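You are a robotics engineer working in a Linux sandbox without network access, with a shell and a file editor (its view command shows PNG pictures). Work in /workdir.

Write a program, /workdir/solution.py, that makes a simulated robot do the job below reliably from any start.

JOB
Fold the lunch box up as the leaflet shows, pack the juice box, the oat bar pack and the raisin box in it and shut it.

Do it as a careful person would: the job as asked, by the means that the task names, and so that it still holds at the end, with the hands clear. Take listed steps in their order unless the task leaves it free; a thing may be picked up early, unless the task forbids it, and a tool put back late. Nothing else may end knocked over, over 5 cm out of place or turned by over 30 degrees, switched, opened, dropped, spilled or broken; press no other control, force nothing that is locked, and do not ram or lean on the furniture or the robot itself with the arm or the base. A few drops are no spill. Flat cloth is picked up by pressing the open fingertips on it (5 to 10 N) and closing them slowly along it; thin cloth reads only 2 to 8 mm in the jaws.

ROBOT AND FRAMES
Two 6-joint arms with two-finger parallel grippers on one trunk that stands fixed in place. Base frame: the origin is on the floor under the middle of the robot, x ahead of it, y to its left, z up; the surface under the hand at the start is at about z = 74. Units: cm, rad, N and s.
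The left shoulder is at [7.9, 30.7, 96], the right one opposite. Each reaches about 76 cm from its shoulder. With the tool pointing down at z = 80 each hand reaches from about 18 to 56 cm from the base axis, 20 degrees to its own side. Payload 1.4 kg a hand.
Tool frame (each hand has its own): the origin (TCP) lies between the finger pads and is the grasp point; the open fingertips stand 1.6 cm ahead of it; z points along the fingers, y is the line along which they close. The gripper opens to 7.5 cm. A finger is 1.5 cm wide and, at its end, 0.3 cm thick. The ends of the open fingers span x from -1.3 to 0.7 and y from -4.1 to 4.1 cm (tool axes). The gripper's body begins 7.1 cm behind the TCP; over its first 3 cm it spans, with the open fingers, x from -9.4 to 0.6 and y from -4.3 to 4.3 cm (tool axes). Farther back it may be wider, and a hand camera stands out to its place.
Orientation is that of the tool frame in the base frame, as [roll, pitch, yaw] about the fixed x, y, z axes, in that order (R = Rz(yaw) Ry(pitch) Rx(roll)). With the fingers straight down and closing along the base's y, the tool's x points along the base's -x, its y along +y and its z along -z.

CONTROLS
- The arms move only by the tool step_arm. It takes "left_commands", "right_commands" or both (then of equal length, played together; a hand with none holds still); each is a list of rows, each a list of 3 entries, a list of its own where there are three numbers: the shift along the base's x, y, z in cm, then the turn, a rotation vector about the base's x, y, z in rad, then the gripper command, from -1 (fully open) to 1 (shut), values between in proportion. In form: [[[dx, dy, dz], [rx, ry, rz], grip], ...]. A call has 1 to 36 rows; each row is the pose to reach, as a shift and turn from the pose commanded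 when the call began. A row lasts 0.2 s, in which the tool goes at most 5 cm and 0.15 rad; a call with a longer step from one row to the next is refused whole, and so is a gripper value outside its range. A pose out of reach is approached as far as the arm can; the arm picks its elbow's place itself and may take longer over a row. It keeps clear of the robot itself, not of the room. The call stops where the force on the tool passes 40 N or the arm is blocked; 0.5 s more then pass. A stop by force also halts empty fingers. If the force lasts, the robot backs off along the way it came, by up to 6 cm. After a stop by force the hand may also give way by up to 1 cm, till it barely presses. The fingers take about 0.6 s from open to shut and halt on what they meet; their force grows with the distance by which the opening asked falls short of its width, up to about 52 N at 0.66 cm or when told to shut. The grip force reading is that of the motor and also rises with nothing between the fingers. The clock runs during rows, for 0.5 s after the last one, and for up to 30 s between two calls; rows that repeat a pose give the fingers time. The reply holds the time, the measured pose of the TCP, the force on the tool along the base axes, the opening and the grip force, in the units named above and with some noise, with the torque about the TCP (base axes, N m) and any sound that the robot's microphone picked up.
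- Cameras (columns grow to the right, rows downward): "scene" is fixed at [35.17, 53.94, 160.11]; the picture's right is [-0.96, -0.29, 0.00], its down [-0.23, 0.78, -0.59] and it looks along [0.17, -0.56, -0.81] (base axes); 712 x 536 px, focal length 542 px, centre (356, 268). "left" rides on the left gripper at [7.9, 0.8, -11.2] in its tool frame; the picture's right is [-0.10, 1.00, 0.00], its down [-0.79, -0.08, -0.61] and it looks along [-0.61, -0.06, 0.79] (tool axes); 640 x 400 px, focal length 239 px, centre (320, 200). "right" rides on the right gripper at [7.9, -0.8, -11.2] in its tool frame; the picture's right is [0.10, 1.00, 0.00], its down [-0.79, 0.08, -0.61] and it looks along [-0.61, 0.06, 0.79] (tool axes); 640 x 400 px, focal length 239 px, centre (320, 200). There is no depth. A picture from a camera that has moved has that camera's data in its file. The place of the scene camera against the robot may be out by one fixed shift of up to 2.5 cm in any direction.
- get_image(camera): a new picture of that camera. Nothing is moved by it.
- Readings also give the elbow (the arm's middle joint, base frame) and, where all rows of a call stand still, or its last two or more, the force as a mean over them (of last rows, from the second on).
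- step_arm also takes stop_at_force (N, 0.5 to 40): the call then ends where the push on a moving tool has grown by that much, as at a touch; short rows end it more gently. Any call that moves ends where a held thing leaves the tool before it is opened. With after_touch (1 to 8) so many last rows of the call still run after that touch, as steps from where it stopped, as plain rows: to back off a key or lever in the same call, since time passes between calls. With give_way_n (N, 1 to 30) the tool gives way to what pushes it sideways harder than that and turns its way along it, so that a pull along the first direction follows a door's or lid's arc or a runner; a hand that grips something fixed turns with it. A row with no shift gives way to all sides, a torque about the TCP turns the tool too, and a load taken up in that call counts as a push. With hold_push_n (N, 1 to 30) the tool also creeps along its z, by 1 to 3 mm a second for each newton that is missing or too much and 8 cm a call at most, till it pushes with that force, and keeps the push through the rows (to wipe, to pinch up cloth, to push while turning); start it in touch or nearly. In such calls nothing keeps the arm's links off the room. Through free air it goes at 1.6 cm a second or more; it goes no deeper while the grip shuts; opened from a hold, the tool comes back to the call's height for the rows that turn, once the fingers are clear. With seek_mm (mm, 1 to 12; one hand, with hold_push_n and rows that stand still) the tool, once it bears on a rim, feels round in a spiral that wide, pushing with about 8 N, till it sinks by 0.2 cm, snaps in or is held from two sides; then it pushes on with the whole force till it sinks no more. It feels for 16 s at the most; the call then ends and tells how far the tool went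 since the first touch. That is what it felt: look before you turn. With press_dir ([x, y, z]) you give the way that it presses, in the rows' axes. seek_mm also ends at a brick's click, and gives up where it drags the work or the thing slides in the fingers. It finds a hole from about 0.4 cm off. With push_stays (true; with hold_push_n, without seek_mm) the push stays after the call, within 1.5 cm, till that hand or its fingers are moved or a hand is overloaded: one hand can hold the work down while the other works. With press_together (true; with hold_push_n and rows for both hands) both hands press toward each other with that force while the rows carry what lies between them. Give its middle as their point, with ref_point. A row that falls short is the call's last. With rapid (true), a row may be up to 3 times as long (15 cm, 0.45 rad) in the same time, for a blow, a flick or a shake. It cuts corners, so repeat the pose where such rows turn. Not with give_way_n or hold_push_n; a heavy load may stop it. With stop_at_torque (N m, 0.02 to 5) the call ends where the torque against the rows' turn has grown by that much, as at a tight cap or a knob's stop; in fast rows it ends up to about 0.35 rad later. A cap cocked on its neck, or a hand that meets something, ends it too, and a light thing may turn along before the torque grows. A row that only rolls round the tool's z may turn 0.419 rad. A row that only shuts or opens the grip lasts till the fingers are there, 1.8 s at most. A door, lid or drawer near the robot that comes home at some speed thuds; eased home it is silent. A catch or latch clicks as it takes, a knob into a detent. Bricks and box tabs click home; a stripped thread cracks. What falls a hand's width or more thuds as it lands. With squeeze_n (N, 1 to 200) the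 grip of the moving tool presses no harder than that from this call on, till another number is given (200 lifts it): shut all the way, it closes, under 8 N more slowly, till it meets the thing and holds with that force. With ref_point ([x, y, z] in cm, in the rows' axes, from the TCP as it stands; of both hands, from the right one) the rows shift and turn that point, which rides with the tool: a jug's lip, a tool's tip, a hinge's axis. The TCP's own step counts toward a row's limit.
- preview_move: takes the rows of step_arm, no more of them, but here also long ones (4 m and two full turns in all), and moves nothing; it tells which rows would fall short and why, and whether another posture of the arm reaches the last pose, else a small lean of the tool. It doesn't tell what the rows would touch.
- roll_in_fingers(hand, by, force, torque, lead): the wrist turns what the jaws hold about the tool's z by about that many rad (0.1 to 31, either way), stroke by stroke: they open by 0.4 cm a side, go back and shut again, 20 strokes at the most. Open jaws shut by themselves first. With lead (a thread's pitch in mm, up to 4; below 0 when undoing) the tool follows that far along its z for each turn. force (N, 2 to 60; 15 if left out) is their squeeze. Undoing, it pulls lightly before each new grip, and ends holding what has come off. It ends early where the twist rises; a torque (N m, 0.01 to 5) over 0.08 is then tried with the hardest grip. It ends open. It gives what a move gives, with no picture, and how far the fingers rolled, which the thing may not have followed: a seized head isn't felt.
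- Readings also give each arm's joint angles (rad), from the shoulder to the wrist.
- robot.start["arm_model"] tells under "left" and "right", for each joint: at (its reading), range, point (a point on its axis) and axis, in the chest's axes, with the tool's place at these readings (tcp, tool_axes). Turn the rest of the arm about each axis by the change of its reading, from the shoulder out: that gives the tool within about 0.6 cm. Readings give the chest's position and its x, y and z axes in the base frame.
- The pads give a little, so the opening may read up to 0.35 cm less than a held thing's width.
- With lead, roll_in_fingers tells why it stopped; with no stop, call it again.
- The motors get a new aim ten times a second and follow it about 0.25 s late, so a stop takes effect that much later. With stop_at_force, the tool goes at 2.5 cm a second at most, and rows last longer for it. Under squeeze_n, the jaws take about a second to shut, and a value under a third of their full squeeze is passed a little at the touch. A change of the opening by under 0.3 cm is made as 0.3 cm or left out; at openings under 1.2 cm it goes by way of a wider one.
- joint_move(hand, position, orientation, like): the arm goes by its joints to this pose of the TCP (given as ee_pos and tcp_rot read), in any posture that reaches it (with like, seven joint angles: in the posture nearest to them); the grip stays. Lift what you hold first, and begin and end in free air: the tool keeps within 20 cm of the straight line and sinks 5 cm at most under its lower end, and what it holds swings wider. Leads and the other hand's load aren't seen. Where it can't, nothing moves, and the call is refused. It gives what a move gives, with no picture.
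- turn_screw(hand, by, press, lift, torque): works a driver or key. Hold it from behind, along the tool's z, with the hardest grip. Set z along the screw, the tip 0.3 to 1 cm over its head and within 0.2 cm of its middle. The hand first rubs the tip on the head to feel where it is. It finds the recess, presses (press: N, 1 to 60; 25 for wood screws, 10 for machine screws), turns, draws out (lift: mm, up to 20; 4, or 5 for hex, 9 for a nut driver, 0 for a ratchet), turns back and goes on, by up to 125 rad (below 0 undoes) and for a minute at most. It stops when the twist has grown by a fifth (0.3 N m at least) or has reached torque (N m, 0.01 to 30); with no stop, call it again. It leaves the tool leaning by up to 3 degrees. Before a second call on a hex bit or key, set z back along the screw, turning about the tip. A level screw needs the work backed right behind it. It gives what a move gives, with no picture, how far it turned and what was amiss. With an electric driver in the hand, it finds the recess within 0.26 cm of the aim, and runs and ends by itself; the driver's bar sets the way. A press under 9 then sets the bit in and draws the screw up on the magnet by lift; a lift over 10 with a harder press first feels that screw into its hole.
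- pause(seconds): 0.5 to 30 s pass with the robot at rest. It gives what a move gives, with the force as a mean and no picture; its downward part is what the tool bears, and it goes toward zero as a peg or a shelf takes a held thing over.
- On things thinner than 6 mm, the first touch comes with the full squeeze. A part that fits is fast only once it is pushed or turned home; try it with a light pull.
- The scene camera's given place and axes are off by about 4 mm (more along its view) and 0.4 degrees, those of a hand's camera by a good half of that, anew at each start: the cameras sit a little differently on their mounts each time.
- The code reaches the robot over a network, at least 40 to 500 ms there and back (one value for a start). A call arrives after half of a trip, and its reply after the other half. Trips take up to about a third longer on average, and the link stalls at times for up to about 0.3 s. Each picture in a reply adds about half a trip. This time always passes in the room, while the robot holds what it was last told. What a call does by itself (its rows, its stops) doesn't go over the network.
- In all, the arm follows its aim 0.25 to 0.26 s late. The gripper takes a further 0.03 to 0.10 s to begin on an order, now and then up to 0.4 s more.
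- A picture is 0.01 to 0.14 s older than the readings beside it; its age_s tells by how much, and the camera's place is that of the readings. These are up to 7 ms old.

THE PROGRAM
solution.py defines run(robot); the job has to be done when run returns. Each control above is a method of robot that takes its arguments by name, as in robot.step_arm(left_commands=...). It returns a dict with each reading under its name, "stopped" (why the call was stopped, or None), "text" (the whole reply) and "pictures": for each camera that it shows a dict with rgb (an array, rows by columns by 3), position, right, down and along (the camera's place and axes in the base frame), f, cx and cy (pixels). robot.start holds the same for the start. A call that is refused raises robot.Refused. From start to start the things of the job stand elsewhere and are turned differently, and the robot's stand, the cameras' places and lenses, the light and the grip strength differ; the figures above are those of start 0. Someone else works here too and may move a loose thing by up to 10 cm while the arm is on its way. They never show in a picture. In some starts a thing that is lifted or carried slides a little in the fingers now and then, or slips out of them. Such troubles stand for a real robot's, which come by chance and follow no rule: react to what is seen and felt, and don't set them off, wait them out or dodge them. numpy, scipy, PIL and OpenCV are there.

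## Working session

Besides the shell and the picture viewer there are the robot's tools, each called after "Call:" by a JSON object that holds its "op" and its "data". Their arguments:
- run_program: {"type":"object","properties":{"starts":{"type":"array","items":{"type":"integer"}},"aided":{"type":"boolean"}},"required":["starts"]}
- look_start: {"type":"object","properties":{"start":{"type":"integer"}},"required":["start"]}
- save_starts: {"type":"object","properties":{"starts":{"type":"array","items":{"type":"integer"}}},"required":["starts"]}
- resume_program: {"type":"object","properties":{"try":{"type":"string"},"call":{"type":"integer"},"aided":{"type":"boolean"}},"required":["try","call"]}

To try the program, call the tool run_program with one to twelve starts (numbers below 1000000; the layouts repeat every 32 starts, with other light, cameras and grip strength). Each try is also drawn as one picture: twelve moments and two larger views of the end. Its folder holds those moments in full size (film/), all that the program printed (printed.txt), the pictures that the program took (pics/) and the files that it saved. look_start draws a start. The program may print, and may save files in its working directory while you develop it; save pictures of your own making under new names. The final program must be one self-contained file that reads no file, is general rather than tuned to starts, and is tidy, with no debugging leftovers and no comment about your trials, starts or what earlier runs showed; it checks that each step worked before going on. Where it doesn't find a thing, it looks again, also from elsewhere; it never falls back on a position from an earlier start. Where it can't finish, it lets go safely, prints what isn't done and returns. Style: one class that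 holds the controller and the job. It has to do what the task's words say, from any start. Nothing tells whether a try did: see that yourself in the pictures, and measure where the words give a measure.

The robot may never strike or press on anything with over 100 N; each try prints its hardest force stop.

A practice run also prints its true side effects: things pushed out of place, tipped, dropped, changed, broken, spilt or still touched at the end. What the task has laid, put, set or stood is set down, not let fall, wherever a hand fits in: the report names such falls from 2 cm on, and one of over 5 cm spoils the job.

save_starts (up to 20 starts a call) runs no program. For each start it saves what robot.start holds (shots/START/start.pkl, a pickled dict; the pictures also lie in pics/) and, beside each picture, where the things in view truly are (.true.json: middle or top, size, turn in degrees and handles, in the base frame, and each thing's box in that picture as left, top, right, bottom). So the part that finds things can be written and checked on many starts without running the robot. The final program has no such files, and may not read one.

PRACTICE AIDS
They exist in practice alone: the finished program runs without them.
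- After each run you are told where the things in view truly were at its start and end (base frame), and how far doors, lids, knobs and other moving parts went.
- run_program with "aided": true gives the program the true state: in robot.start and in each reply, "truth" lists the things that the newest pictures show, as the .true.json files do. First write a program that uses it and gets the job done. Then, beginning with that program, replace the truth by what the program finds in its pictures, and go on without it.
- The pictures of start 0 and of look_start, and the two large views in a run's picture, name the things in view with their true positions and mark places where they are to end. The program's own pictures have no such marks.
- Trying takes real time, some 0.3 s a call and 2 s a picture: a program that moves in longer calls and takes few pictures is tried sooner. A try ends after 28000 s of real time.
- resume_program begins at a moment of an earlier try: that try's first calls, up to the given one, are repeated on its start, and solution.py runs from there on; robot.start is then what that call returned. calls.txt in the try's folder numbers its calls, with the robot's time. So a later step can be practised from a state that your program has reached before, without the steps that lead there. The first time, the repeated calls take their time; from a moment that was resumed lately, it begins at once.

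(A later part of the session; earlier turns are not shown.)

```bash
cd /workdir; sed -n 1,260p src/e_fold.py
```

```text
    # ------------------------------------------------------------ holding and sliding the card

    def approach(self, aims, height=7):
        """Bring each hand over its aim and make sure that the box is still where it was."""
        self.move({hand: self.route(hand, raised(aim, height), height + 2) for hand, aim in aims.items()}, rest=2)
        before = self.at(0, MIDDLE)
        self.see(*aims)
        if np.linalg.norm(self.at(0, MIDDLE) - before) > 1.5:
            raise Failed("the box is not where it was")

    def press(self, aims, push):
        """Lower each hand's shut fingers on its aim and push; less hard, if the arm counts as blocked."""
        self.move({hand: [raised(aim, 1.5)] for hand, aim in aims.items()}, speed=2.5)
        self.move({hand: [aim] for hand, aim in aims.items()}, speed=1)
        for share in (1, 0.8, 0.6):
            with suppress(Failed):
                return self.move({hand: [aim._replace(push=share * push)] for hand, aim in aims.items()}, speed=2)
        raise Failed("the card could not be pressed down")

    def room_for(self, hand, aim, other, folds):
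        """How far a hand stays from what the other arm claims, the table, and the card at each of the angles `folds`."""
        balls = self.balls(hand, aim)
        from_tip = np.linalg.norm(balls[:, :3] - self.in_box_frame(aim.tip), axis=1)
        swaying = balls + np.outer(0.08 * from_tip, (0, 0, 0, 1))
        over_table = (swaying[:, 2] - swaying[:, 3])[from_tip > 3].min()
        true, told = map(gap_between, self.claimed(hand, [aim]), other)
        return min(true, told + 1, min(gap_to_card(swaying, angles) for angles in folds) + 3, over_table + 3.5)

    def best_hold(self, hand, spots, push, work, folds):
        """The aim pressing on one of `spots` that keeps clearest of the other hand at the aims `work`, and its room."""
        other, aims = self.claimed(OTHER[hand], work + [self.parked(OTHER[hand])]), []
        for spot, facing, towards, lean in product(spots, range(-90, 91, 30), (-30, 0, 30, 60), (12, 24, 34, 44)):
            tip = self.at(*spot, 0.2)
            outward = bearing(tip - shoulder(hand))
            aims.append(Aim(tip, tool_axes(outward - SIGN[hand] * facing, outward - SIGN[hand] * towards, lean), 0.0, self.at(*push) - self.at(0, 0)))
        rooms = [(aim, self.room_for(hand, aim, other, folds)) for aim in aims if self.can_reach(hand, aim)]
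        return max(rooms, key=lambda pair: min(pair[1], 4.5) - 2 * pair[0].axes[2, 2], default=(None, 0))

    def hold_down(self, hand, best, room):
        """Press the card to the table for the other hand's work."""
        if room < 1:
            raise Failed("there is no room to hold the card down")
        self.park(OTHER[hand])
        self.approach({hand: best._replace(push=NO_PUSH)})
        self.press({hand: best._replace(push=NO_PUSH)}, best.push)

    def release(self, hand):
        self.park(OTHER[hand])
        self.let_go([hand])
        self.park(hand)

    def let_go(self, hands, height=9):
        aims = {hand: self.aim[hand]._replace(push=NO_PUSH) for hand in hands}
        self.move({hand: [aim, raised(aim, TABLE + height - aim.tip[2])] for hand, aim in aims.items()}, speed=2, rest=2)

    def sliding_track(self, hand, tips):
        """Aims for a fingertip along `tips`, as far as the hand can follow them."""
        tracks = []
        for facing in (0, -45, -90):
            tracks.append([])
            for tip in tips:
                aims = (Aim(tip, tool_axes(facing * SIGN[hand], bearing(tip - shoulder(hand)), lean)) for lean in (15, 10, 5, 0, 20, 25, 30, 35))
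                aim = next((aim for aim in aims if self.can_reach(hand, aim)), None)
                if aim is None or tip[0] < self.edge + 2.5 or np.linalg.norm((tip - shoulder(hand))[:2]) < 24:
                    break
                tracks[-1].append(aim)
        return max(tracks, key=len)

    def plan_slide(self, shift, spin):
        """Paths for a fingertip on each of two far-apart panels that shift and turn the card, clear of the leaflet."""
        middle, outline, tracks = self.at(0, MIDDLE), self.outline(), {hand: [] for hand in HANDS}

        def carried(points, part):
            return middle + part * shift + (points - middle) @ turn(2, np.radians(part * spin)).T

        parts = np.linspace(0, 1, 13)
        backs = [part and max(0, 0.5 - self.room_behind(carried(outline, part))) for part in parts]
        for panel, axes in zip(PANELS, panel_frames(self.angles)[0]):
            tips = [carried(self.at(*panel.outline.mean(0), 0.2), part) - (back, 0, 0) for part, back in zip(parts, backs)]
            for hand in HANDS if np.ptp(panel.outline, axis=0).min() > 3 and axes[2, 2] > 0.99 else ():
                tracks[hand].append([(aim, self.balls(hand, aim)) for aim in self.sliding_track(hand, tips)])

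        def merit(pair):
            fits = [np.linalg.norm(a.tip - b.tip) > 22 and a.tip[1] > b.tip[1] + 8 and gap_between(p, q) > 2.5 for (a, p), (b, q) in zip(*pair)]
            steps = (fits + [False]).index(False)
            if not steps or min(gap_to_card(track[0][1], self.angles) for track in pair) < 1:
                return 0, 0
            return steps, np.linalg.norm(pair[0][0][0].tip - pair[1][0][0].tip)

        pair = max(product(tracks["left"], tracks["right"]), key=merit)
        return {hand: [aim for aim, _ in track[: merit(pair)[0]]] for hand, track in zip(HANDS, pair)}

    def slide(self, shift, spin):
        """Shift and turn the card under two fingertips, as far as the hands can."""
        paths = self.plan_slide(shift, np.clip(spin, -60, 60))
        if len(paths["left"]) < 2:
            paths = self.plan_slide(shift, 0)
        if len(paths["left"]) < 2:
            raise Failed("the card cannot be slid from where it lies")
        starts = {hand: path[0] for hand, path in paths.items()}
        self.park(*HANDS)
        self.approach(starts)
        self.press(starts, -SLIDE_PRESS * UP)
        before = np.array([self.where(hand)[0] for hand in HANDS])
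        self.drag(paths)
        after = np.array([self.where(hand)[0] for hand in HANDS])
        turned = wrap(bearing(after[0] - after[1]) - bearing(before[0] - before[1]))
        self.state[BOX[:2]] = (after.mean(0) + turn(2, np.radians(turned)) @ (self.at(0, 0) - before.mean(0)))[:2]
        self.state[BOX[2]] = wrap(self.state[BOX[2]] + turned)
        self.loosen(1.5, 3 + 0.1 * abs(turned))
        self.let_go(HANDS, 12)
        if not any([self.look(hand) for hand in HANDS]):
            raise Failed("the box was lost from sight")

    def drag(self, paths):
        """Draw pressing fingertips along their paths."""
        pulls = {}
        for hand, path in paths.items():
            ways = np.diff([aim.tip for aim in path], axis=0)
            pulls[hand] = [aim._replace(push=SLIDE_PRESS * (0.45 * way / (np.linalg.norm(way) + 0.03) - UP)) for aim, way in zip(path[1:], ways)]
        self.move(pulls, speed=1.5, rest=1)

    def wall_grip(self, opening):
        """An aim with the right hand astride the finished front wall."""
        return self.pose("right", (-2, -6.47, 3.4), 0, 0, 0, opening)

    def take_wall(self):
        self.travel("right", raised(self.wall_grip(4), 6), rest=2)
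        self.see("right")
        self.move({"right": [raised(self.wall_grip(4), 4), self.wall_grip(4), self.wall_grip(0)]}, speed=1.5, rest=5, squeeze_n=20)
        if self.reading["right_gripper_width"] < 0.1:
            raise Failed("the front wall is not in the jaws")

    def leave_wall(self):
        self.move({"right": [self.wall_grip(3), raised(self.wall_grip(3), 7)]}, speed=1.5, rest=2, squeeze_n=200)
        self.see("right")

    def draw_box(self, place):
        """Draw the box to `place` by its front wall."""
        self.take_wall()
        self.state[BOX] = place
        self.loosen(0.5, 2)
        self.move({"right": [self.wall_grip(0)]}, speed=1, rest=3)
        self.leave_wall()

    def bring(self, place, *needed):
        """Lay the box at `place`, or as near to it as the table's edge and the leaflet allow; the spots `needed` must be free."""
        x, y, yaw = max(place[0], self.edge + 9), *place[1:]
        points = np.vstack([folded_samples(self.angles)[0], *needed]) @ turn(2, np.radians(yaw)).T
        x += min(0, self.room_behind(points + (x, y, 0)) - 0.5)
        for _ in range(12):
            spin = wrap(yaw - self.state[BOX[2]])
            if (np.abs(self.state[BOX[:2]] - (x, y)) < (1.4, 2.5)).all() and abs(spin) < 5:
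                return
            if self.angles[FRONT] > 80:
                self.draw_box((x, y, yaw))
            else:
                self.slide((x, y, TABLE) + MIDDLE * heading(yaw + 90) - self.at(0, MIDDLE), spin)
        raise Failed("the box could not be laid in place")

    # ------------------------------------------------------------ sides, wings and flap

    @staticmethod
    def swing(panel, along, radius, angle, drop=0.0):
        """The spot (box frame) `angle` degrees round a hinge that lies on the table."""
        _, hinge, outward, _ = PANELS[panel]
        c, s = np.cos(np.radians(angle)), np.sin(np.radians(angle))
        return (*(hinge + along * np.abs(outward[::-1]) + radius * c * outward), radius * s - drop)

    def edge_aim(self, hand, panel, along, posture, radius, angle=0, inward=0.0, down=0.0):
        """An aim for the open hand's outer finger, with its pad on a panel's edge."""
        outward = np.append(PANELS[panel].outward, 0)
        push = -inward * (np.cos(np.radians(angle)) * outward + np.sin(np.radians(angle)) * UP) - down * UP
        lean = np.interp(angle, (38, 60), (0, posture[2]))
        box, opening = turn(2, np.radians(self.state[BOX[2]])), OPEN - lean / 5.5
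        axes = leaning(bearing(-outward), UNDERCUT) @ tool_axes(*posture[:2], lean)
        offset = np.sign(axes[:, 1] @ outward) * opening / 2 * ACROSS
        return self.within_reach(hand, Aim(self.at(*self.swing(panel, along, radius, angle, 0.1)), box @ axes, opening, box @ push, offset))

    def stroke(self, hand, aim, length, force, arc, speed):
        """Press the pad on a panel's edge, raise it along `arc` and take it off."""
        self.move({hand: [raised(aim(length + 1), 1)]})
        self.move({hand: [aim(length + 1, 0, 0, 1.5), aim(length - 0.3, 0, 0, 1.5), aim(length - 0.3, 0, force, 1.5)]}, speed=0.6)
        self.move({hand: [aim(length - 0.3, *step) for step in [(0, force, 0)] + arc]}, speed=speed)
        self.move({hand: [aim(length - 0.3, arc[-1][0]), raised(aim(length + 1.5, 20), 1)]}, speed=1.5)

    def catch_edge(self, fold):
        """Lift a flat panel by the friction of a finger pad on its edge; the gap that this leaves gives a second stroke its hold."""
        aim = partial(self.edge_aim, "left", fold.panel, fold.catch_at, fold.posture)
        self.travel("left", raised(aim(fold.length + 1), 5), rest=2)
        self.see("left")
        for force in (7.5, 8.5, 7, 9.5, 8):
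            self.stroke("left", aim, fold.length, force, [(angle, force, 0) for angle in (12, 24, 36)], 0.25)
            self.stroke("left", aim, fold.length, force, [(angle, force - max(0, angle - 30) / 8, -min(angle / 10, 2)) for angle in (12, 24, 36, 48, 60)], 0.4)
            self.move({"left": [raised(aim(fold.length + 1), 6)]}, rest=2)
            self.expect(CREASES[fold.panel], 25, 12)
            self.loosen(0.4, 1)
            self.see("left")
            if self.angles[fold.panel] > 15:
                return
        raise Failed("a panel's edge could not be lifted")

    def carry_aim(self, fold, radius, angle, drop=0.0, force=0.0):
        """An aim for the shut fingers, with their side against a panel."""
        outward, a = np.append(PANELS[fold.panel].outward, 0), np.radians(angle)
        spot = self.swing(fold.panel, fold.carry_at, radius, angle, drop) + 0.35 * max(0, np.sin(a + np.pi / 4)) * outward
        return self.pose("left", spot, *fold.posture, push=force * (np.cos(a) * UP - np.sin(a) * outward))

    def folded(self, panel, *angles):
        return [np.where(np.arange(len(PANELS)) == panel, angle, self.angles) for angle in angles]

    def plan_fold(self, fold):
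        work = [self.edge_aim("left", fold.panel, fold.catch_at, fold.posture, fold.length, *step) for step in ((0, 0), (0, 9), (36, 9), (60, 5))]
        work += [raised(work[0], 6)] + [self.carry_aim(fold, fold.length - 1.7, angle, 0, 2.2) for angle in (30, 60, 100, fold.farthest)]
        return self.best_hold("right", fold.holds, (*3 * PANELS[fold.panel].outward, -18), work, self.folded(fold.panel, 90, fold.farthest - 8))

    def fold_up(self, fold):
        """Raise a panel with the left hand while the right holds the card down."""
        self.bring(fold.place, self.swing(fold.panel, fold.catch_at, fold.length + 3.5, 0))
        self.hold_down("right", *self.plan_fold(fold))
        if self.angles[fold.panel] < 15:
            self.catch_edge(fold)
        self.crease(fold, fold.farthest, fold.wait)
        if self.angles[fold.panel] < fold.least:
            self.crease(fold, fold.farthest + 10, 20)
        self.release("right")
        if self.angles[fold.panel] < fold.least - 6:
            raise Failed("a panel does not stay up")

    def crease(self, fold, angle, wait):
        """Carry a panel that stands off the table `angle` degrees round its hinge, hold it there and let it spring back."""
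        aim, length = partial(self.carry_aim, fold), fold.length
        start = self.angles[fold.panel] - np.interp(self.angles[fold.panel], (30, 90), (0, 35))
        outside = aim(length + 1, start, 1.3)
        self.travel("left", raised(outside, 5), 7)
        self.move({"left": [outside]})
        arc = [aim(length - 0.7, a, 1.1, 1.5) if a < 80 else aim(length - 1.7, a, 0, 2.2) for a in np.linspace(start, angle, int((angle - start) / 10))]
        self.move({"left": arc + [aim(length - 1.7, angle, 0, fold.force)]}, speed=0.7)
        self.wait(wait)
        rest = 0.55 * angle
        clear = aim(length + 1, rest - 28)
        self.move({"left": [aim(length - 1.7, a) for a in np.linspace(angle, rest - 15, 5)] + [clear, raised(clear, 5)]}, speed=1.5, rest=2)
        self.expect(CREASES[fold.panel], rest, 10)
        self.expect(CREASES[[ear for ear in EAR.values() if PANELS[ear].parent == fold.panel]], -10, 4)  # the table bends a side's ears back
        self.loosen(0.3, 1)
        self.see("left")

    # ------------------------------------------------------------ ears

    def ear_aim(self, s, t, angle, opening=0.0):
        """An aim with the left fingers astride the top of an ear that stands at `angle`."""
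        turns, shifts = panel_frames(self.folded(EAR[s, t], angle)[0])
        axes = turn(2, np.radians(self.state[BOX[2]])) @ turns[EAR[s, t]]
        x, z = axes @ (0, s * t, 0), axes @ (-s, 0, 0)
        spot = turns[EAR[s, t]] @ (s * 12.7, t * (10.6 + 0.4 * s), 0) + shifts[EAR[s, t]]
        return self.within_reach("left", Aim(self.at(*spot), np.c_[x, np.cross(z, x), z], opening))

    def fold_ear(self, s, t):
        """Turn an ear in with the left hand while the right holds the card down."""
        self.bring(FOR_SIDES)
```

```bash
cd /workdir; sed -n 261,480p src/e_fold.py
```

```text
        work = [self.ear_aim(s, t, angle, 2) for angle in (8, 50, 100, 160)]
        self.hold_down("right", *self.best_hold("right", list(product((-5, 0, 5), (-10, -17))), (0, 0, -14), work + [raised(work[0], 5)], [self.angles]))
        self.twist_ear(s, t, 162 + 4 * t, 2)
        if self.angles[EAR[s, t]] < 80:
            self.twist_ear(s, t, 170, 15)
        self.release("right")
        if self.angles[EAR[s, t]] < 74:
            raise Failed("an ear does not stay in")

    def twist_ear(self, s, t, farthest, wait):
        """Grip an ear and twist it so far round its hinge that it springs back to a right angle."""
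        ear, aim = EAR[s, t], partial(self.ear_aim, s, t)
        start = max(8, self.angles[ear])
        self.travel("left", raised(aim(start, 4.5), 5), rest=2)
        self.see("left")
        astride = aim(start, 4.5)._replace(tip=aim(self.angles[ear]).tip)
        self.move({"left": [raised(astride, 3), astride, aim(start)]}, speed=1.5, rest=2)
        self.move({"left": [aim(angle) for angle in np.linspace(start, farthest, 12)]}, speed=1)
        self.wait(wait)
        self.move({"left": [aim(angle) for angle in np.linspace(farthest, 90, 6)] + [aim(90, 2.5), raised(aim(90, 2.5), 6)]}, speed=1.5, rest=2)
        self.expect(CREASES[ear], 88, 8)
        self.cov[CREASES[SIDE[s]], CREASES[SIDE[s]]] += 2**2
        self.loosen(0.2, 1)
        self.see("left")

    # ------------------------------------------------------------ the front wall

    def wall_aim(self, v, w, opening=0.0, inward=0.0, up=0.0):
        """An aim for the right hand's leading finger behind the inner wall."""
        return self.pose("right", (-6, v, w), 0, 90, 45, opening, np.array([0, inward, up]))._replace(offset=opening / 2 * ACROSS)

    def front_angles(self, front, roll):
        angles = self.angles.copy()
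        angles[[FRONT, RIM, INNER]] = front, roll / 4, 3 * roll / 4
        return angles

    def roll_aim(self, front, roll, outer, force):
        """An aim for the right hand with one finger on the inner wall and the other at `outer` (v, w)."""
        turns, shifts = panel_frames(self.front_angles(front, roll))
        inner = turns[INNER] @ (-6, -17.6, -0.1) + shifts[INNER]
        span = inner[1:] - outer
        aim = self.pose("right", inner, 0, 90, np.degrees(np.arctan2(span[1], span[0])), np.linalg.norm(span), force * turns[INNER][:, 2])
        return aim._replace(offset=aim.opening / 2 * ACROSS)

    def insist(self, hand, aims, most):
        """Go through `aims`, pushing harder, with up to `most` N, wherever the tip trails."""
        extra = NO_PUSH
        for aim in aims:
            for _ in range(4):
                push = aim.push + extra
                push = push * min(1, most / np.linalg.norm(push))
                self.move({hand: [aim._replace(push=push)]}, speed=0.8)
                miss = aim.tip - self.where(hand, aim.offset)[0]
                extra = push - aim.push + 1.2 * miss
                if np.linalg.norm(miss) < 0.5 or np.linalg.norm(aim.push + extra) > most + 1:
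                    break

    def plan_front(self):
        work = [self.edge_aim("right", INNER, 0, (0, 0, 0), 6, 52, 11), self.wall_aim(-6.5, 7.8, 6, 1.5)] + [self.roll_aim(*step) for step in ROLL[:3]]
        sweep = [self.front_angles(90, roll) for roll in (30, 60, 90)]
        return self.best_hold("left", list(product((-3, -1, 1), (1.5, 2.5))), (0, -3, -20), work, sweep)

    def fold_front(self):
        """Raise the front wall, roll the inner wall over the ears and press its tabs home."""
        if self.angles[FRONT] > 80 and self.angles[RIM] + self.angles[INNER] > 172:
            return
        self.bring(FOR_FRONT)
        self.hold_down("left", *self.plan_front())
        if self.angles[[FRONT, RIM, INNER]] @ (2, 1, 1) < 12:
            self.catch_front()
        self.raise_front()
        self.insist("right", [self.roll_aim(*step) for step in ROLL[:3]], 8)
        self.let_go(["left"], 14)
        self.park("left")
        self.insist("right", [self.roll_aim(*step) for step in ROLL[3:]], 8)
        self.seat_tabs()

    def catch_front(self):
        aim = partial(self.edge_aim, "right", INNER, 0, (0, 0, 0))
        self.travel("right", raised(aim(7.1), 5), rest=2)
        self.see("right")
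        for force in (11, 12, 10, 11.5, 9):
            self.stroke("right", aim, 6.13, force, [(angle, force, 0) for angle in (17, 34, 52)], 0.25)
            self.stroke("right", aim, 6.13, force - 3, [(angle, force - 3 - max(0, angle - 30) / 12, -min(angle / 15, 1.5)) for angle in (15, 30, 45, 60, 75)], 0.4)
            self.move({"right": [raised(aim(7.8), 7)]}, speed=1.5, rest=2)
            self.expect(CREASES[[FRONT, RIM, INNER]], (2, 5, 18), (3, 3, 12))
            self.loosen(0.4, 1)
            self.see("right")
            if self.angles[[FRONT, RIM, INNER]] @ (2, 1, 1) > 12:
                return
        raise Failed("the front wall's edge could not be lifted")

    def raise_front(self):
        """Get a finger under the inner wall's edge and push it up till the front wall stands at the ears."""
        turns, shifts = panel_frames(self.angles)
        _, v, w = turns[INNER] @ (0, -19.52, 0) + shifts[INNER]
        v, w = min(v, -15.5), np.clip(w - 1.6, 0.1, 3)
        outside = self.wall_aim(v - 1.5, w)
        self.move({"right": self.route("right", outside, 6) + [self.wall_aim(v + 0.8, w, 0, 0.7)]}, speed=2)
        self.expect(CREASES[[FRONT, RIM, INNER]], (40, 15, 50), (15, 10, 25))
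        self.move({"right": [self.wall_aim(*step) for step in ((-15.5, 4.5, 0, 0.8, 1.2), (-13, 6.3, 3, 1.2, 1.2), (-10.5, 7.4, 6, 1.5, 0.7), (-6.5, 7.8, 6, 1.5, 0))]}, speed=0.8)

    def seat_aim(self, tilt, force=0.0, opening=0.0):
        """An aim with the right hand astride the rolled wall, tilted so that its palm bears on the rim."""
        aim = self.pose("right", (-6, -6.5, 0.8), 0, 180, tilt, opening, -force * UP)
        palm = np.array([-8, 0, -8.0])
        return aim._replace(tip=aim.tip + aim.axes @ palm, offset=palm)

    def seat_tabs(self):
        """Pinch the walls lightly, which brings the tabs over their slots, and press on the rim till they click."""
        self.sounds = ""
        self.move({"right": [self.seat_aim(4, 0, 1.2), self.seat_aim(4)]}, speed=1, rest=6, squeeze_n=3)
        for before, force in ((0, 10), (10, 16), (16, 22), (22, 26)):
            self.move({"right": [self.seat_aim(22, before), self.seat_aim(22, force)]}, speed=1, rest=3)
            if self.sounds.count("click") > 1:
                break
        self.move({"right": [self.seat_aim(22), self.seat_aim(22, 0, 3), raised(self.seat_aim(22, 0, 3), 10)]}, speed=1.5, rest=2, squeeze_n=200)
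        self.loosen(0.6, 1.5)
        if "click" not in self.sounds:
            raise Failed("the inner wall's tabs did not click")
        self.expect(CREASES[[FRONT, RIM, INNER, EAR[-1, -1], EAR[1, -1], *SIDE.values()]], 90, 1)
        self.see("right")

    # ------------------------------------------------------------ the back wall and the lid

    def lid_frame(self, back, lid, flap=0.0):
        angles = self.angles.copy()
        angles[[BACK, LID, FLAP]] = back, lid, flap
        return panel_frames(angles)

    def wing_grip(self, back, opening):
        """An aim with the left hand astride the near wing, which pivots between the pads as the back wall rises."""
        turns, shifts = self.lid_frame(back, back / 6)
        return self.pose("left", turns[WING[-1]] @ (-11.2, 20.3, 0) + shifts[WING[-1]], -90, 0, 0, opening)

    def lid_aim(self, back, lid, radius, force=0.0):
        """An aim for the left fingertips on the outside of the lid, `radius` from its hinge."""
        turns, shifts = self.lid_frame(back, lid)
        spot = turns[LID] @ (-1, 12.91 + radius, -0.3) + shifts[LID]
        return self.pose("left", spot, 0, -90, np.interp(back + lid, (60, 150), (55, 20)), 0, force * turns[LID][:, 2])

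    def lift_lid(self):
        """Lift the lid by a wing, so that it stays far enough off the table for a finger."""
        self.travel("left", raised(self.wing_grip(0, 4), 6), rest=2)
        self.see("left")
        self.move({"left": [raised(self.wing_grip(0, 4), 4), self.wing_grip(0, 4), self.wing_grip(0, 0)]}, speed=1.5, rest=5, squeeze_n=10)
        self.move({"left": [self.wing_grip(angle, 0) for angle in (8, 16, 24, 32, 40, 45)]}, speed=1, rest=6)
        self.move({"left": [self.wing_grip(30, 0), self.wing_grip(16, 0), self.wing_grip(16, 3), raised(self.wing_grip(16, 3), 8)]}, speed=1.5, rest=2, squeeze_n=200)
        self.expect(CREASES[[BACK, LID]], (14, -2), (7, 3))
        self.see("left")
        if self.angles[BACK] < 6:
            raise Failed("the lid could not be lifted")

    def raise_back(self):
        """Holding the box by its front wall, stand the back wall up."""
        self.bring(FOR_LID)
        self.park("left")
        self.take_wall()
        self.move({"right": [self.wall_grip(0)._replace(push=-4 * UP)]})
        if self.angles[BACK] < 8:
            self.lift_lid()
        back, lid = max(3, self.angles[BACK] - 6), self.angles[LID]
        outside = self.lid_aim(back, lid, 15)
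        self.move({"left": [raised(outside, 12), outside, self.lid_aim(back, lid, 11.5)]}, speed=2)
        self.move({"left": [self.lid_aim(b, b / 6, np.interp(b, (45, 90), (11.5, 5)), 1.5) for b in (30, 45, 60, 75, 90)]}, speed=1)
        self.wait(15)
        self.move({"left": [self.lid_aim(b, 10, 6) for b in (75, 60, 45, 33)] + [self.lid_aim(33, 5, 15), raised(self.lid_aim(33, 5, 16), 6)]}, speed=1.5)
        self.expect(CREASES[[BACK, LID]], (42, 4), (9, 4))
        self.leave_wall()
        self.park("left")
        if self.angles[BACK] < 25:
            raise Failed("the back wall did not come up")

    def brace_aim(self, v, w=4.5):
        return self.pose("right", (-2, v, w), 0, 90, 45)

    def flap_aim(self, lid, flap, force=0.0):
        """An aim for the right fingertips on the outside of the flap, with the back wall upright."""
        turns, shifts = self.lid_frame(90, lid, flap)
        return self.pose("right", turns[FLAP] @ (-1, np.interp(lid, (64, 75), (29, 28.4)), -0.25) + shifts[FLAP], 0, 90, 45, 0, force * turns[FLAP][:, 2])

    def tuck_flap(self):
        """Swing the lid down while the right hand steers its flap in behind the front wall."""
        back, lid, flap = self.angles[[BACK, LID, FLAP]]
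        outside = self.lid_aim(back - 12, lid, 16)
        self.move({"left": self.route("left", outside, outside.tip[2] + 5 - TABLE) + [self.lid_aim(back - 10, lid, 9)]}, speed=2.5)
        self.expect(CREASES[[BACK, LID]], (55, 30), (15, 25))
        self.move({"left": [self.lid_aim(*step, 1.5) for step in ((60, 10, 8), (75, 15, 7), (90, 20, 6), (90, 35, 6), (90, 48, 6))]}, speed=1)
        self.move({"right": [self.brace_aim(-12, 5), self.brace_aim(-12, 15), self.flap_aim(48, flap - 25)]}, speed=2)
        steps = (48, flap), (48, 85), (50, 100), (54, 112), (64, 112), (75, 108)
        self.move({"left": [self.lid_aim(90, lid, 6, 1.5) for lid, _ in steps], "right": [self.flap_aim(*step, 2) for step in steps]}, speed=0.5, rest=2)
        self.move({"right": [self.flap_aim(75, 60), self.brace_aim(-9), self.brace_aim(-7.2)]}, speed=1.5)

    def shut_lid(self):
        """Shut the lid with the left hand while the right one backs the front wall."""
        self.bring(FOR_LID)
        self.park("left")
        self.travel("right", self.brace_aim(-10, 12), 12, rest=2)
        self.see("right")
        self.move({"right": [self.brace_aim(-9), self.brace_aim(-7.1)]}, speed=1.5)
        if self.angles[BACK] + self.angles[LID] < 155:
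            self.tuck_flap()
        else:
            self.travel("left", self.lid_aim(90, 60, 8), 14)
        self.move({"left": [self.lid_aim(90, 80, 8, 2), self.lid_aim(90, 90, 10, 3), self.lid_aim(90, 90, 10, 7)]}, speed=0.7)
        self.wait(15)
        self.move({"right": [self.brace_aim(-10), self.brace_aim(-11, 14)]}, speed=2)
        self.let_go(["left"], 14)
        self.park("left")
        self.wait(5)
        self.expect(CREASES[[BACK, LID, FLAP]], (88, 90, 88), (4, 10, 4))
        self.see("right")
        if self.angles[BACK] + self.angles[LID] < 174:
            raise Failed("the lid does not stay shut")
```

```bash
cd /workdir; cat src/f_pack.py src/g_steps.py src/y_run.py src/z_dev.py; cat dev/all.py; cat dev/off.py; cat mont
```

```text
    # ------------------------------------------------------------ the packs

    def sight(self, pack):
        """Look for a pack with the right hand's camera; a clear view of it is kept as its place."""
        sighting = fit_pack(self.corrected("right", self.picture("right"), self.state), pack)
        if sighting and sighting.miss < CLEAR_VIEW:
            self.packs[pack] = sighting
        return sighting

    def locate(self, pack):
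        """Get a close, clear view of a pack: where it was last seen, or else from one lookout after another."""
        spots = [self.packs[pack].place] if pack in self.packs else []
        spots += [(44, -22), (28, -20), (60, -8), (40, 2), (42, -42), (64, -28), (42, 20)]
        for _ in range(12):
            spot = spots.pop(0)
            self.travel("right", self.lookout("right", spot), 14, rest=3)
            sighting = self.sight(pack)
            away = sighting and np.linalg.norm(sighting.place[:2] - spot[:2])
            if sighting and sighting.miss < CLEAR_VIEW and away < 8:
                return sighting.place
            if sighting and away > 3:
                spots.insert(0, sighting.place)
            if not spots:
                break
        raise Failed(f"the {pack.name} was not found")

    @staticmethod
    def pack_aim(pack, place, lean, opening=0.0, height=0.0):
        """An aim with the fingers either side of a pack, leaning along it."""
        tip = np.append(place[:2], TABLE + max(0.5, pack.size[2] - 1.9) + height)
        return Aim(tip, tool_axes(place[2], place[2], lean), opening)

    def plan_grip(self, pack, place, leans):
        """The pack's place, turned the way that the hand faces, and the lean; None if it can't be gripped like that."""
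        outward = bearing(np.append(place[:2], 0) - shoulder("right"))
        ways = sorted((place[2], place[2] + 180), key=lambda way: abs(wrap(way - outward - 20)))
        for lean, way in product(leans, ways):
            aim = self.pack_aim(pack, (*place[:2], way), lean, OPEN)
            if all(self.can_reach("right", raised(aim, height)) for height in (0, 8)) and gap_to_card(self.balls("right", aim), self.angles) > 0.3:
                return np.append(place[:2], way), lean
        return None

    def pick(self, pack, leans):
        """Grip a pack, looking at it again from just above; returns the hand's lean."""
        for _ in range(4):
            plan = self.plan_grip(pack, self.packs[pack].place, leans)
            if not plan:
                raise Failed(f"the {pack.name} can't be gripped where it lies")
            self.travel("right", self.pack_aim(pack, *plan, OPEN, 7), 10, rest=3)
            sighting = self.sight(pack)
            if not sighting or sighting.miss > CLEAR_VIEW:
                raise Failed(f"the {pack.name} is not where it was")
            place, lean = plan[0] + (*(sighting.place - plan[0])[:2], wrap(sighting.place[2] - plan[0][2], 180)), plan[1]
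            if np.linalg.norm((place - plan[0]) / (1, 1, 5)) < 2.5:
                break
        aim = partial(self.pack_aim, pack, place, lean)
        self.move({"right": [aim(OPEN, 4), aim(OPEN)]}, speed=1.5, rest=1)
        self.move({"right": [aim(0)]}, rest=5, squeeze_n=PACK_SQUEEZE)
        self.check_held(pack)
        self.carrying = pack, lean
        return lean

    def check_held(self, pack):
        if not pack.size[2] - 0.6 < self.reading["right_gripper_width"] < pack.size[1] + 0.5:
            raise Failed(f"the {pack.name} is not in the jaws")

    def leave_pack(self, pack, gap):
        """Open the jaws by `gap` and draw the hand up."""
        self.check_held(pack)
        self.carrying = None
        aim = self.aim["right"]._replace(opening=min(OPEN, self.reading["right_gripper_width"] + gap))
        self.move({"right": [aim]}, rest=3, squeeze_n=200)
        self.move({"right": [raised(aim, 9), raised(aim, 10)._replace(opening=OPEN)]}, speed=1.5, rest=2)

    def draw_pack(self, pack, place):
        """With the fingertips on top of a pack that is too far off to grip, draw it nearer."""
        top = np.append(place[:2], TABLE + pack.size[2])
        outward = bearing(top - shoulder("right"))
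        way = heading(min(outward, 40) + 10) * np.clip(np.linalg.norm((top - shoulder("right"))[:2]) - 46, 6, 16)
        path = [self.within_reach("right", Aim(top - part * way, tool_axes(outward + 90, outward, 15))) for part in np.linspace(0, 1, 7)]
        self.travel("right", raised(path[0], 6), 10)
        self.press({"right": path[0]}, -SLIDE_PRESS * UP)
        self.drag({"right": path})
        self.let_go(["right"], 10)
        self.packs[pack] = Sighting(place - way, CLEAR_VIEW)

    def free_spot(self, pack, lean):
        """A place for a pack on the table's right, clear of the other things and of the folding."""
        others = [block(other, place, 8) for other, (place, _) in self.packs.items() if other != pack]
        others = np.vstack(others + [self.outline()])[:, :2]
        for y, x in product(np.arange(PACKS_ROW, self.right_end + 6, -3), np.arange(max(self.edge + 5, 30), 58)):
            place = np.array([x, y, 90])
            reachable = all(self.can_reach("right", self.pack_aim(pack, place, tilt, 0, height)) for tilt, height in ((lean, 0), (lean, 5), (20, 0), (20, 8)))
            if reachable and cdist(block(pack, place, 8)[:, :2], others).min() > 3.5:
                return place
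        raise Failed(f"there is no room to put the {pack.name} aside")

    def put_aside(self, pack):
        """Bring a pack to where it is out of the way of the folding and easy to grip."""
        for _ in range(6):
            place = self.locate(pack)
            if block(pack, place)[:, 1].max() < PACKS_ROW + 8 and self.plan_grip(pack, place, PACKING_LEANS):
                return
            if not self.plan_grip(pack, place, ANY_LEAN):
                self.draw_pack(pack, place)
                continue
            self.set_down(pack, self.pick(pack, ANY_LEAN))
        raise Failed(f"the {pack.name} could not be put aside")

    def set_down(self, pack, lean):
        """Carry the pack in the jaws to a free spot and leave it there."""
        aim = partial(self.pack_aim, pack, self.free_spot(pack, lean), lean, 0.0)
        self.move({"right": self.route("right", aim(4.2), 9 if self.angles[FRONT] > 80 else 5)}, speed=2.5)
        self.move({"right": [aim(0.05)]}, speed=1, rest=2)
        self.packs[pack] = Sighting(np.append(aim().tip[:2], 90), CLEAR_VIEW)
        self.leave_pack(pack, 2)

    def clear_table(self):
        """Put all packs aside, beginning with those that lie farthest to the right."""
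        self.park("left")
        for pack in sorted(PACKS, key=lambda pack: self.packs[pack].place[1] if pack in self.packs else 0):
            self.attempt(self.put_aside, pack)

    def in_tray(self, place):
        return (np.abs(self.in_box_frame(np.append(place[:2], TABLE))[:2]) < (7, 4.5)).all()

    def stow(self, pack):
        """Lower a pack into the tray, slide it to its place there and leave it."""
        place = self.locate(pack)
        if self.in_tray(place):
            return
        if not self.plan_grip(pack, place, PACKING_LEANS):
            self.put_aside(pack)
        lean = self.pick(pack, PACKING_LEANS)

        def aim(spot, height):
            yaw = self.state[BOX[2]]
            level = self.pack_aim(pack, np.append(self.at(*spot)[:2], yaw + 90), lean, 0, height + 0.035 * abs(pack.roll))
            return level._replace(axes=leaning(yaw, pack.roll) @ level.axes)

        self.move({"right": [raised(self.aim["right"], 8), aim(pack.lowered, 8)]}, speed=2.5, rest=3)
        self.look("right")
        self.check_held(pack)
        self.move({"right": [aim(pack.lowered, 7.5), aim(pack.lowered, 0.6), aim(pack.left, 0.5), aim(pack.left, 0.15)]}, speed=1, rest=2)
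        self.packs[pack] = Sighting(np.append(self.aim["right"].tip[:2], 90), CLEAR_VIEW)
        self.leave_pack(pack, 0.8)
        sighting = self.sight(pack)
        if not sighting or not self.in_tray(sighting.place):
            raise Failed(f"the {pack.name} is not in the box")

    # ------------------------------------------------------------ the job

    def retreat(self):
        """Let go of everything, a pack only on the table, and take both hands up and away."""
        if self.carrying and self.reading["right_gripper_width"] > 1:
            with suppress(Failed, self.robot.Refused):
                self.set_down(*self.carrying)
        self.carrying = None
        for hand in sorted(HANDS, key=lambda hand: np.linalg.norm(self.aim[hand].push)):
            for height in (12, 16, 20):
                with suppress(Failed, self.robot.Refused):
                    width = self.reading[hand + "_gripper_width"]
                    aim = self.aim[hand]._replace(push=NO_PUSH, opening=min(OPEN, width + 1.5) if width > 0.08 else 0.0)
                    self.move({hand: [aim, raised(aim, max(0, TABLE + height - aim.tip[2]))]}, speed=1.5, squeeze_n=200)
                    self.park(hand)
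                    break

    def look_again(self):
        """After a mishap, measure the box's place and creases anew."""
        self.loosen(2, 5)
        self.cov[CREASES, CREASES] += np.where(self.angles > 8, 6, 2) ** 2
        seen = []
        for hand in HANDS:
            self.travel(hand, self.lookout(hand, self.at(0, 3) + (0, 6 * SIGN[hand], 0), 20), 22, rest=3)
            seen.append(self.look(hand))
            self.park(hand)
        if not any(seen):
            self.find_box()

    def attempt(self, step, *arguments):
        """Do a step; if it fails, let go, look again and begin it anew."""
        for tries_left in (3, 2, 1, 0):
            try:
                return step(*arguments)
            except (Failed, self.robot.Refused) as trouble:
                print(f"{step.__name__}: {trouble}")
                self.retreat()
                if not tries_left:
                    raise GaveUp(trouble) from trouble
                with suppress(Failed, self.robot.Refused):
                    self.look_again()

    def steps(self):
        """The job in the leaflet's order; the lid is shut last."""
        return [
            ("finding the blank", self.survey),
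            ("making room", self.clear_table),
            ("the far side", self.fold_up, FAR_SIDE),
            ("the near side", self.fold_up, NEAR_SIDE),
            *(("an ear", self.fold_ear, s, t) for s, t in product((1, -1), (-1, 1))),
            ("the front wall", self.fold_front),
            ("the far wing", self.fold_up, FAR_WING),
            ("the near wing", self.fold_up, NEAR_WING),
            ("the flap", self.fold_up, LID_FLAP),
            ("the back wall", self.raise_back),
            *((f"packing the {pack.name}", self.stow, pack) for pack in PACKS),
            ("shutting the lid", self.shut_lid),
            ("taking the hands away", self.park, *HANDS),
        ]

    def run(self):
        steps = self.steps()
        for k, (_, step, *arguments) in enumerate(steps):
            try:
                self.attempt(step, *arguments)
            except GaveUp:
                print("Not done:", ", ".join(name for name, *_ in steps[k:]))
                return
        print("The lunch box is folded, packed and shut.")


def run(robot):
    LunchBoxJob(robot).run()

import pickle, os, time
np.set_printoptions(precision=1, suppress=True, linewidth=220)
TRUE_NAMES = {SIDE[-1]:'left side',SIDE[1]:'right side',EAR[-1,-1]:'left front ear',EAR[-1,1]:'left back ear',EAR[1,-1]:'right front ear',EAR[1,1]:'right back ear',FRONT:'front wall',RIM:'wall top',INNER:'inner wall',BACK:'back wall',LID:'lid',WING[-1]:'left lid wing',WING[1]:'right lid wing',FLAP:'lid flap'}
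SHORT = {SIDE[-1]:'S-',SIDE[1]:'S+',EAR[-1,-1]:'Ef-',EAR[-1,1]:'Eb-',EAR[1,-1]:'Ef+',EAR[1,1]:'Eb+',FRONT:'F',RIM:'R',INNER:'I',BACK:'B',LID:'L',WING[-1]:'W-',WING[1]:'W+',FLAP:'Fl'}
T0=time.time()
import builtins
_log=[None,None]
def print(*a,flush=True):
    if _log[0] is None and os.getcwd().startswith('/workdir/dev'): return builtins.print(*a)
    _log[0]=_log[0] or open('log.txt','w'); builtins.print(*a,file=_log[0],flush=True); trace('#',*a)
def trace(*a):
    _log[1]=_log[1] or open('trace.txt','w'); builtins.print(*a,file=_log[1],flush=True)
class Spy:
    def __init__(s, robot):
        s.robot=robot; s.start=robot.start; s.Refused=robot.Refused; s.n=0; s.T={}; s.fresh={}; s.note(robot.start); s.t=0
    def note(s, r):
        if r.get('truth'):
            s.fresh={t['name'].replace('lunch box ',''):t for t in r['truth']}; s.T.update(s.fresh)
        s.t=r.get('time',getattr(s,'t',0))
        extra={k:v for k,v in r.items() if not(k.startswith(('left_','right_','chest','left joints','right joints')) or k in('text','time','pictures','truth','arm_model')) and v and not k.startswith(('stopped in','stops so'))}
        if extra: trace(r.get('text'))
        if extra: print('   !', s.n, str(extra).replace('hand out of reach, approached as far as the arm can','')[:130])
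        return r
    def __getattr__(s, name):
        def call(**kw):
            s.n+=1; return s.note(getattr(s.robot,name)(**kw))
        return call
class Dev(LunchBoxJob):
    use_truth=False; quiet=False; shown={}; first=0; last=None
    def __init__(s, robot, resume=None):
        spy=Spy(robot); s.log=[]
        if resume:
            d=pickle.load(open(resume,'rb')); spy.n=d.pop('n'); spy.T=d.pop('T'); s.gains={c:np.float32([.96,1,1.04]) for c in('scene',*HANDS)}; s.__dict__.update(d); s.reading=robot.start; s.robot=spy; s.packs={PACKS[i]:Sighting(*g) for i,g in d.get('packs',{}).items()}; s.aim={h:Aim(*a[:4],*([a[4] if np.ndim(a[4]) else a[4]*ACROSS] if len(a)>4 else [])) for h,a in s.aim.items()}
        else: super().__init__(spy)
    def mark(s, name, text=''):
        d={k:v for k,v in s.__dict__.items() if k not in('robot','log','first','last','quiet','use_truth')}; d['n']=s.robot.n; d['T']=s.robot.T; d['aim']={h:tuple(a) for h,a in s.aim.items()}; d['packs']={PACKS.index(p):tuple(g) for p,g in s.packs.items()}
        pickle.dump(d,open(f'ck_{name}.pkl','wb')); print('==',name,text,'call',s.robot.n,'t',round(s.robot.t),'real',round(time.time()-T0),'cpu',round(time.process_time()))
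    def steps(s): return super().steps()[s.first:s.last]
    def attempt(s, step, *a):
        k=[i for i,x in enumerate(super().steps()) if x[1]==step and all(p is q or p==q for p,q in zip(x[2:],a))]
        if k: s.mark(str(k[0]),super().steps()[k[0]][0])
        return super().attempt(step,*a)
    def hold_down(s, hand, best, room, *a):
        if room<3: print('   pin room %.1f'%room)
        return super().hold_down(hand,best,room,*a)
    def draw_bounds(s):
        super().draw_bounds(); print(' edge',s.edge,'end',s.right_end,'foot',s.foot[30:110:8],{p.name[0]:(g.place.round(),round(g.miss,1)) for p,g in s.packs.items()})
    def send(s, rows, options):
        import sys
        f=sys._getframe(1)
        while f.f_code.co_name in('move','send','travel'): f=f.f_back
        try: return super().send(rows,options)
        finally:
            for h in rows[0]:
                tip,ax=s.where(h,s.aim[h].offset); trace(s.robot.n,'%.0f'%s.robot.t,f.f_code.co_name,h[0],len(rows),'aim',s.in_box_frame(s.aim[h].tip),'push',s.aim[h].push,'err',tip-s.aim[h].tip,'F',s.reading[h+'_wrist_force'],'w',s.reading[h+'_gripper_width'])
    def true_angles(s): return {i:s.robot.fresh[n]['now'] for i,n in TRUE_NAMES.items() if n in s.robot.fresh}
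    def measure(s, camera, view):
        ta=s.true_angles(); rec=dict(n=s.robot.n,camera=camera,view=view,state=s.state.copy(),cov=s.cov.copy(),truth=dict(s.robot.fresh),cit=s.camera_in_tool); s.log.append(rec)
        if s.use_truth:
            for i,a in ta.items(): s.expect(CREASES[i],a,.7)
        fit_box.debug=None; before=s.state[BOX].copy()
        f=super().measure(camera, view); rec['after']=s.state.copy(); rec['dbg']=fit_box.debug
        b=s.robot.fresh.get('lunch box')
        if not s.quiet or not f:
            dbg=fit_box.debug
            print(' look',s.robot.n,camera[0],'%d/%d'%(dbg[1].sum(),dbg[2].sum()) if dbg else '', 'box' if f else 'BAD',s.state[BOX].round(1),b and '(%s %s %s t%s)'%(*b['centre'][:2],b['yaw'],b['tilt']),
              ' '.join('%s%.0f'%(SHORT[i]+'=',s.angles[i])+('(%.0f)'%ta[i] if i in ta and abs(ta[i]-s.angles[i])>1.5 else '') for i in SHORT if abs(s.angles[i]-rec['state'][CREASES[i]])>1.5 or abs(ta.get(i,s.angles[i])-s.angles[i])>3))
        return f
    def sight(s, pack):
        g=super().sight(pack); t=s.robot.fresh.get(pack.name)
        print(' sight',s.robot.n,pack.name[0],g and '%s miss %.2f'%(g.place,g.miss),t and '(%s %s %s yaw %s t%s)'%(*t['centre'],t['yaw'],t['tilt'])); return g
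    def peek(s, tag='', camera='scene'):
        s.robot.get_image(camera=camera); b=s.robot.fresh.get('lunch box')
        print(' peek',s.robot.n,tag,b and '(%s %s %s t%s)'%(*b['centre'][:2],b['yaw'],b['tilt']),' '.join('%s=%.0f'%(SHORT[i],a) for i,a in s.true_angles().items() if abs(a-s.shown.get(i,0))>1.5)); s.shown=s.true_angles()
    def st(s, h, tag=''):
        tip,ax=s.where(h,s.aim[h].offset); print('  ',tag,h[0],'aim',s.in_box_frame(s.aim[h].tip),'err',tip-s.aim[h].tip,'F',s.reading[h+'_wrist_force'],'w',s.reading[h+'_gripper_width'])
    def save(s):
        for r in s.log: r['view']=r['view']._replace(rgb=cv2.imencode('.png',np.clip(r['view'].rgb,0,255).astype(np.uint8))[1]) if r['view'].rgb.ndim==3 else r['view']
        pickle.dump([dict(r,view=tuple(r['view'])) for r in s.log],open('log.pkl','wb'))
def run(robot):
    j=Dev(robot)
    try: j.run()
    except Exception:
        import traceback; print(traceback.format_exc()); raise
    finally: j.save()
import pickle,json,glob,sys,time
src=''.join(open(f).read() for f in sorted(glob.glob('/workdir/src/[a-x]_*.py'))+['/workdir/src/z_dev.py'])
exec(compile(src,'sol','exec'))
POSES=pickle.load(open('/workdir/dev/poses.pkl','rb'))
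def start(k): return pickle.load(open(f'/workdir/shots/{k}/start.pkl','rb'))
def truepose(k): p=POSES[k]; return np.array([p[0],p[1],np.degrees(p[2])])
class Fake:
    def __init__(s,k): s.start=start(k); s.Refused=Exception
def rundir(n): return sorted(glob.glob('/workdir/runs/%03d_*'%n))
def load_log(d):
    L=pickle.load(open(d+'/log.pkl','rb'))
    for r in L: v=r['view']; r['view']=View(cv2.imdecode(v[0],1),*v[1:])
    return L
#!/usr/bin/env python3
# mont run cols scale items...   items: pic numbers like 15 or 15:x0,y0,x1,y1
import sys,glob,cv2,numpy as np
run=sys.argv[1]
run=sorted(glob.glob('/workdir/runs/*'),key=lambda p:int(p.split('/')[-1].split('_')[0]))[int(run)] if run.startswith('-') else glob.glob(f'/workdir/runs/{int(run):03d}_*')[0]
cols=int(sys.argv[2]);sc=float(sys.argv[3]);ims=[]
items=sys.argv[4:] or [p.split('/')[-1][:-4] for p in sorted(glob.glob(run+'/pics/*.png')) if not p.split('/')[-1].startswith('000')]
for it in items:
    n,_,crop=it.partition(':')
    f=(glob.glob(f'{run}/pics/{int(n):03d}_*.png') if n.isdigit() else glob.glob(f'{run}/pics/{n}.png')+glob.glob(f'{run}/{n}*.png')+glob.glob(f'{run}/{n}*.jpg'))[0]
    im=cv2.imread(f)
    if crop: a,b,c,d=map(int,crop.split(','));im=im[b:d,a:c]
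    im=cv2.resize(im,None,fx=sc,fy=sc,interpolation=cv2.INTER_CUBIC if sc>1 else cv2.INTER_AREA)
    cv2.putText(im,f.split('/')[-1][:-4],(4,16),0,.55,(0,255,255),1,cv2.LINE_AA);ims.append(im)
h=max(i.shape[0] for i in ims);w=max(i.shape[1] for i in ims)
W=np.zeros((h*((len(ims)+cols-1)//cols),w*cols,3),np.uint8)
for k,i in enumerate(ims): W[k//cols*h:k//cols*h+i.shape[0],k%cols*w:k%cols*w+i.shape[1]]=i
cv2.imwrite('/workdir/dev/v.png',W)
```

```bash
cd /workdir; ls runs | tail -30; nproc
```

```text
067_start22
068_start22
069_start22
070_start22
071_start22
072_start22
073_start22
074_start22
075_start22
076_start22
077_start22
078_start22
079_start22
080_start22
081_start22
082_start22
083_start22
084_start22
085_start22
086_start22
087_start22
088_start22
089_start0
089_start3
090_start1
090_start19
090_start22
090_start28
090_start30
090_start9
2
```

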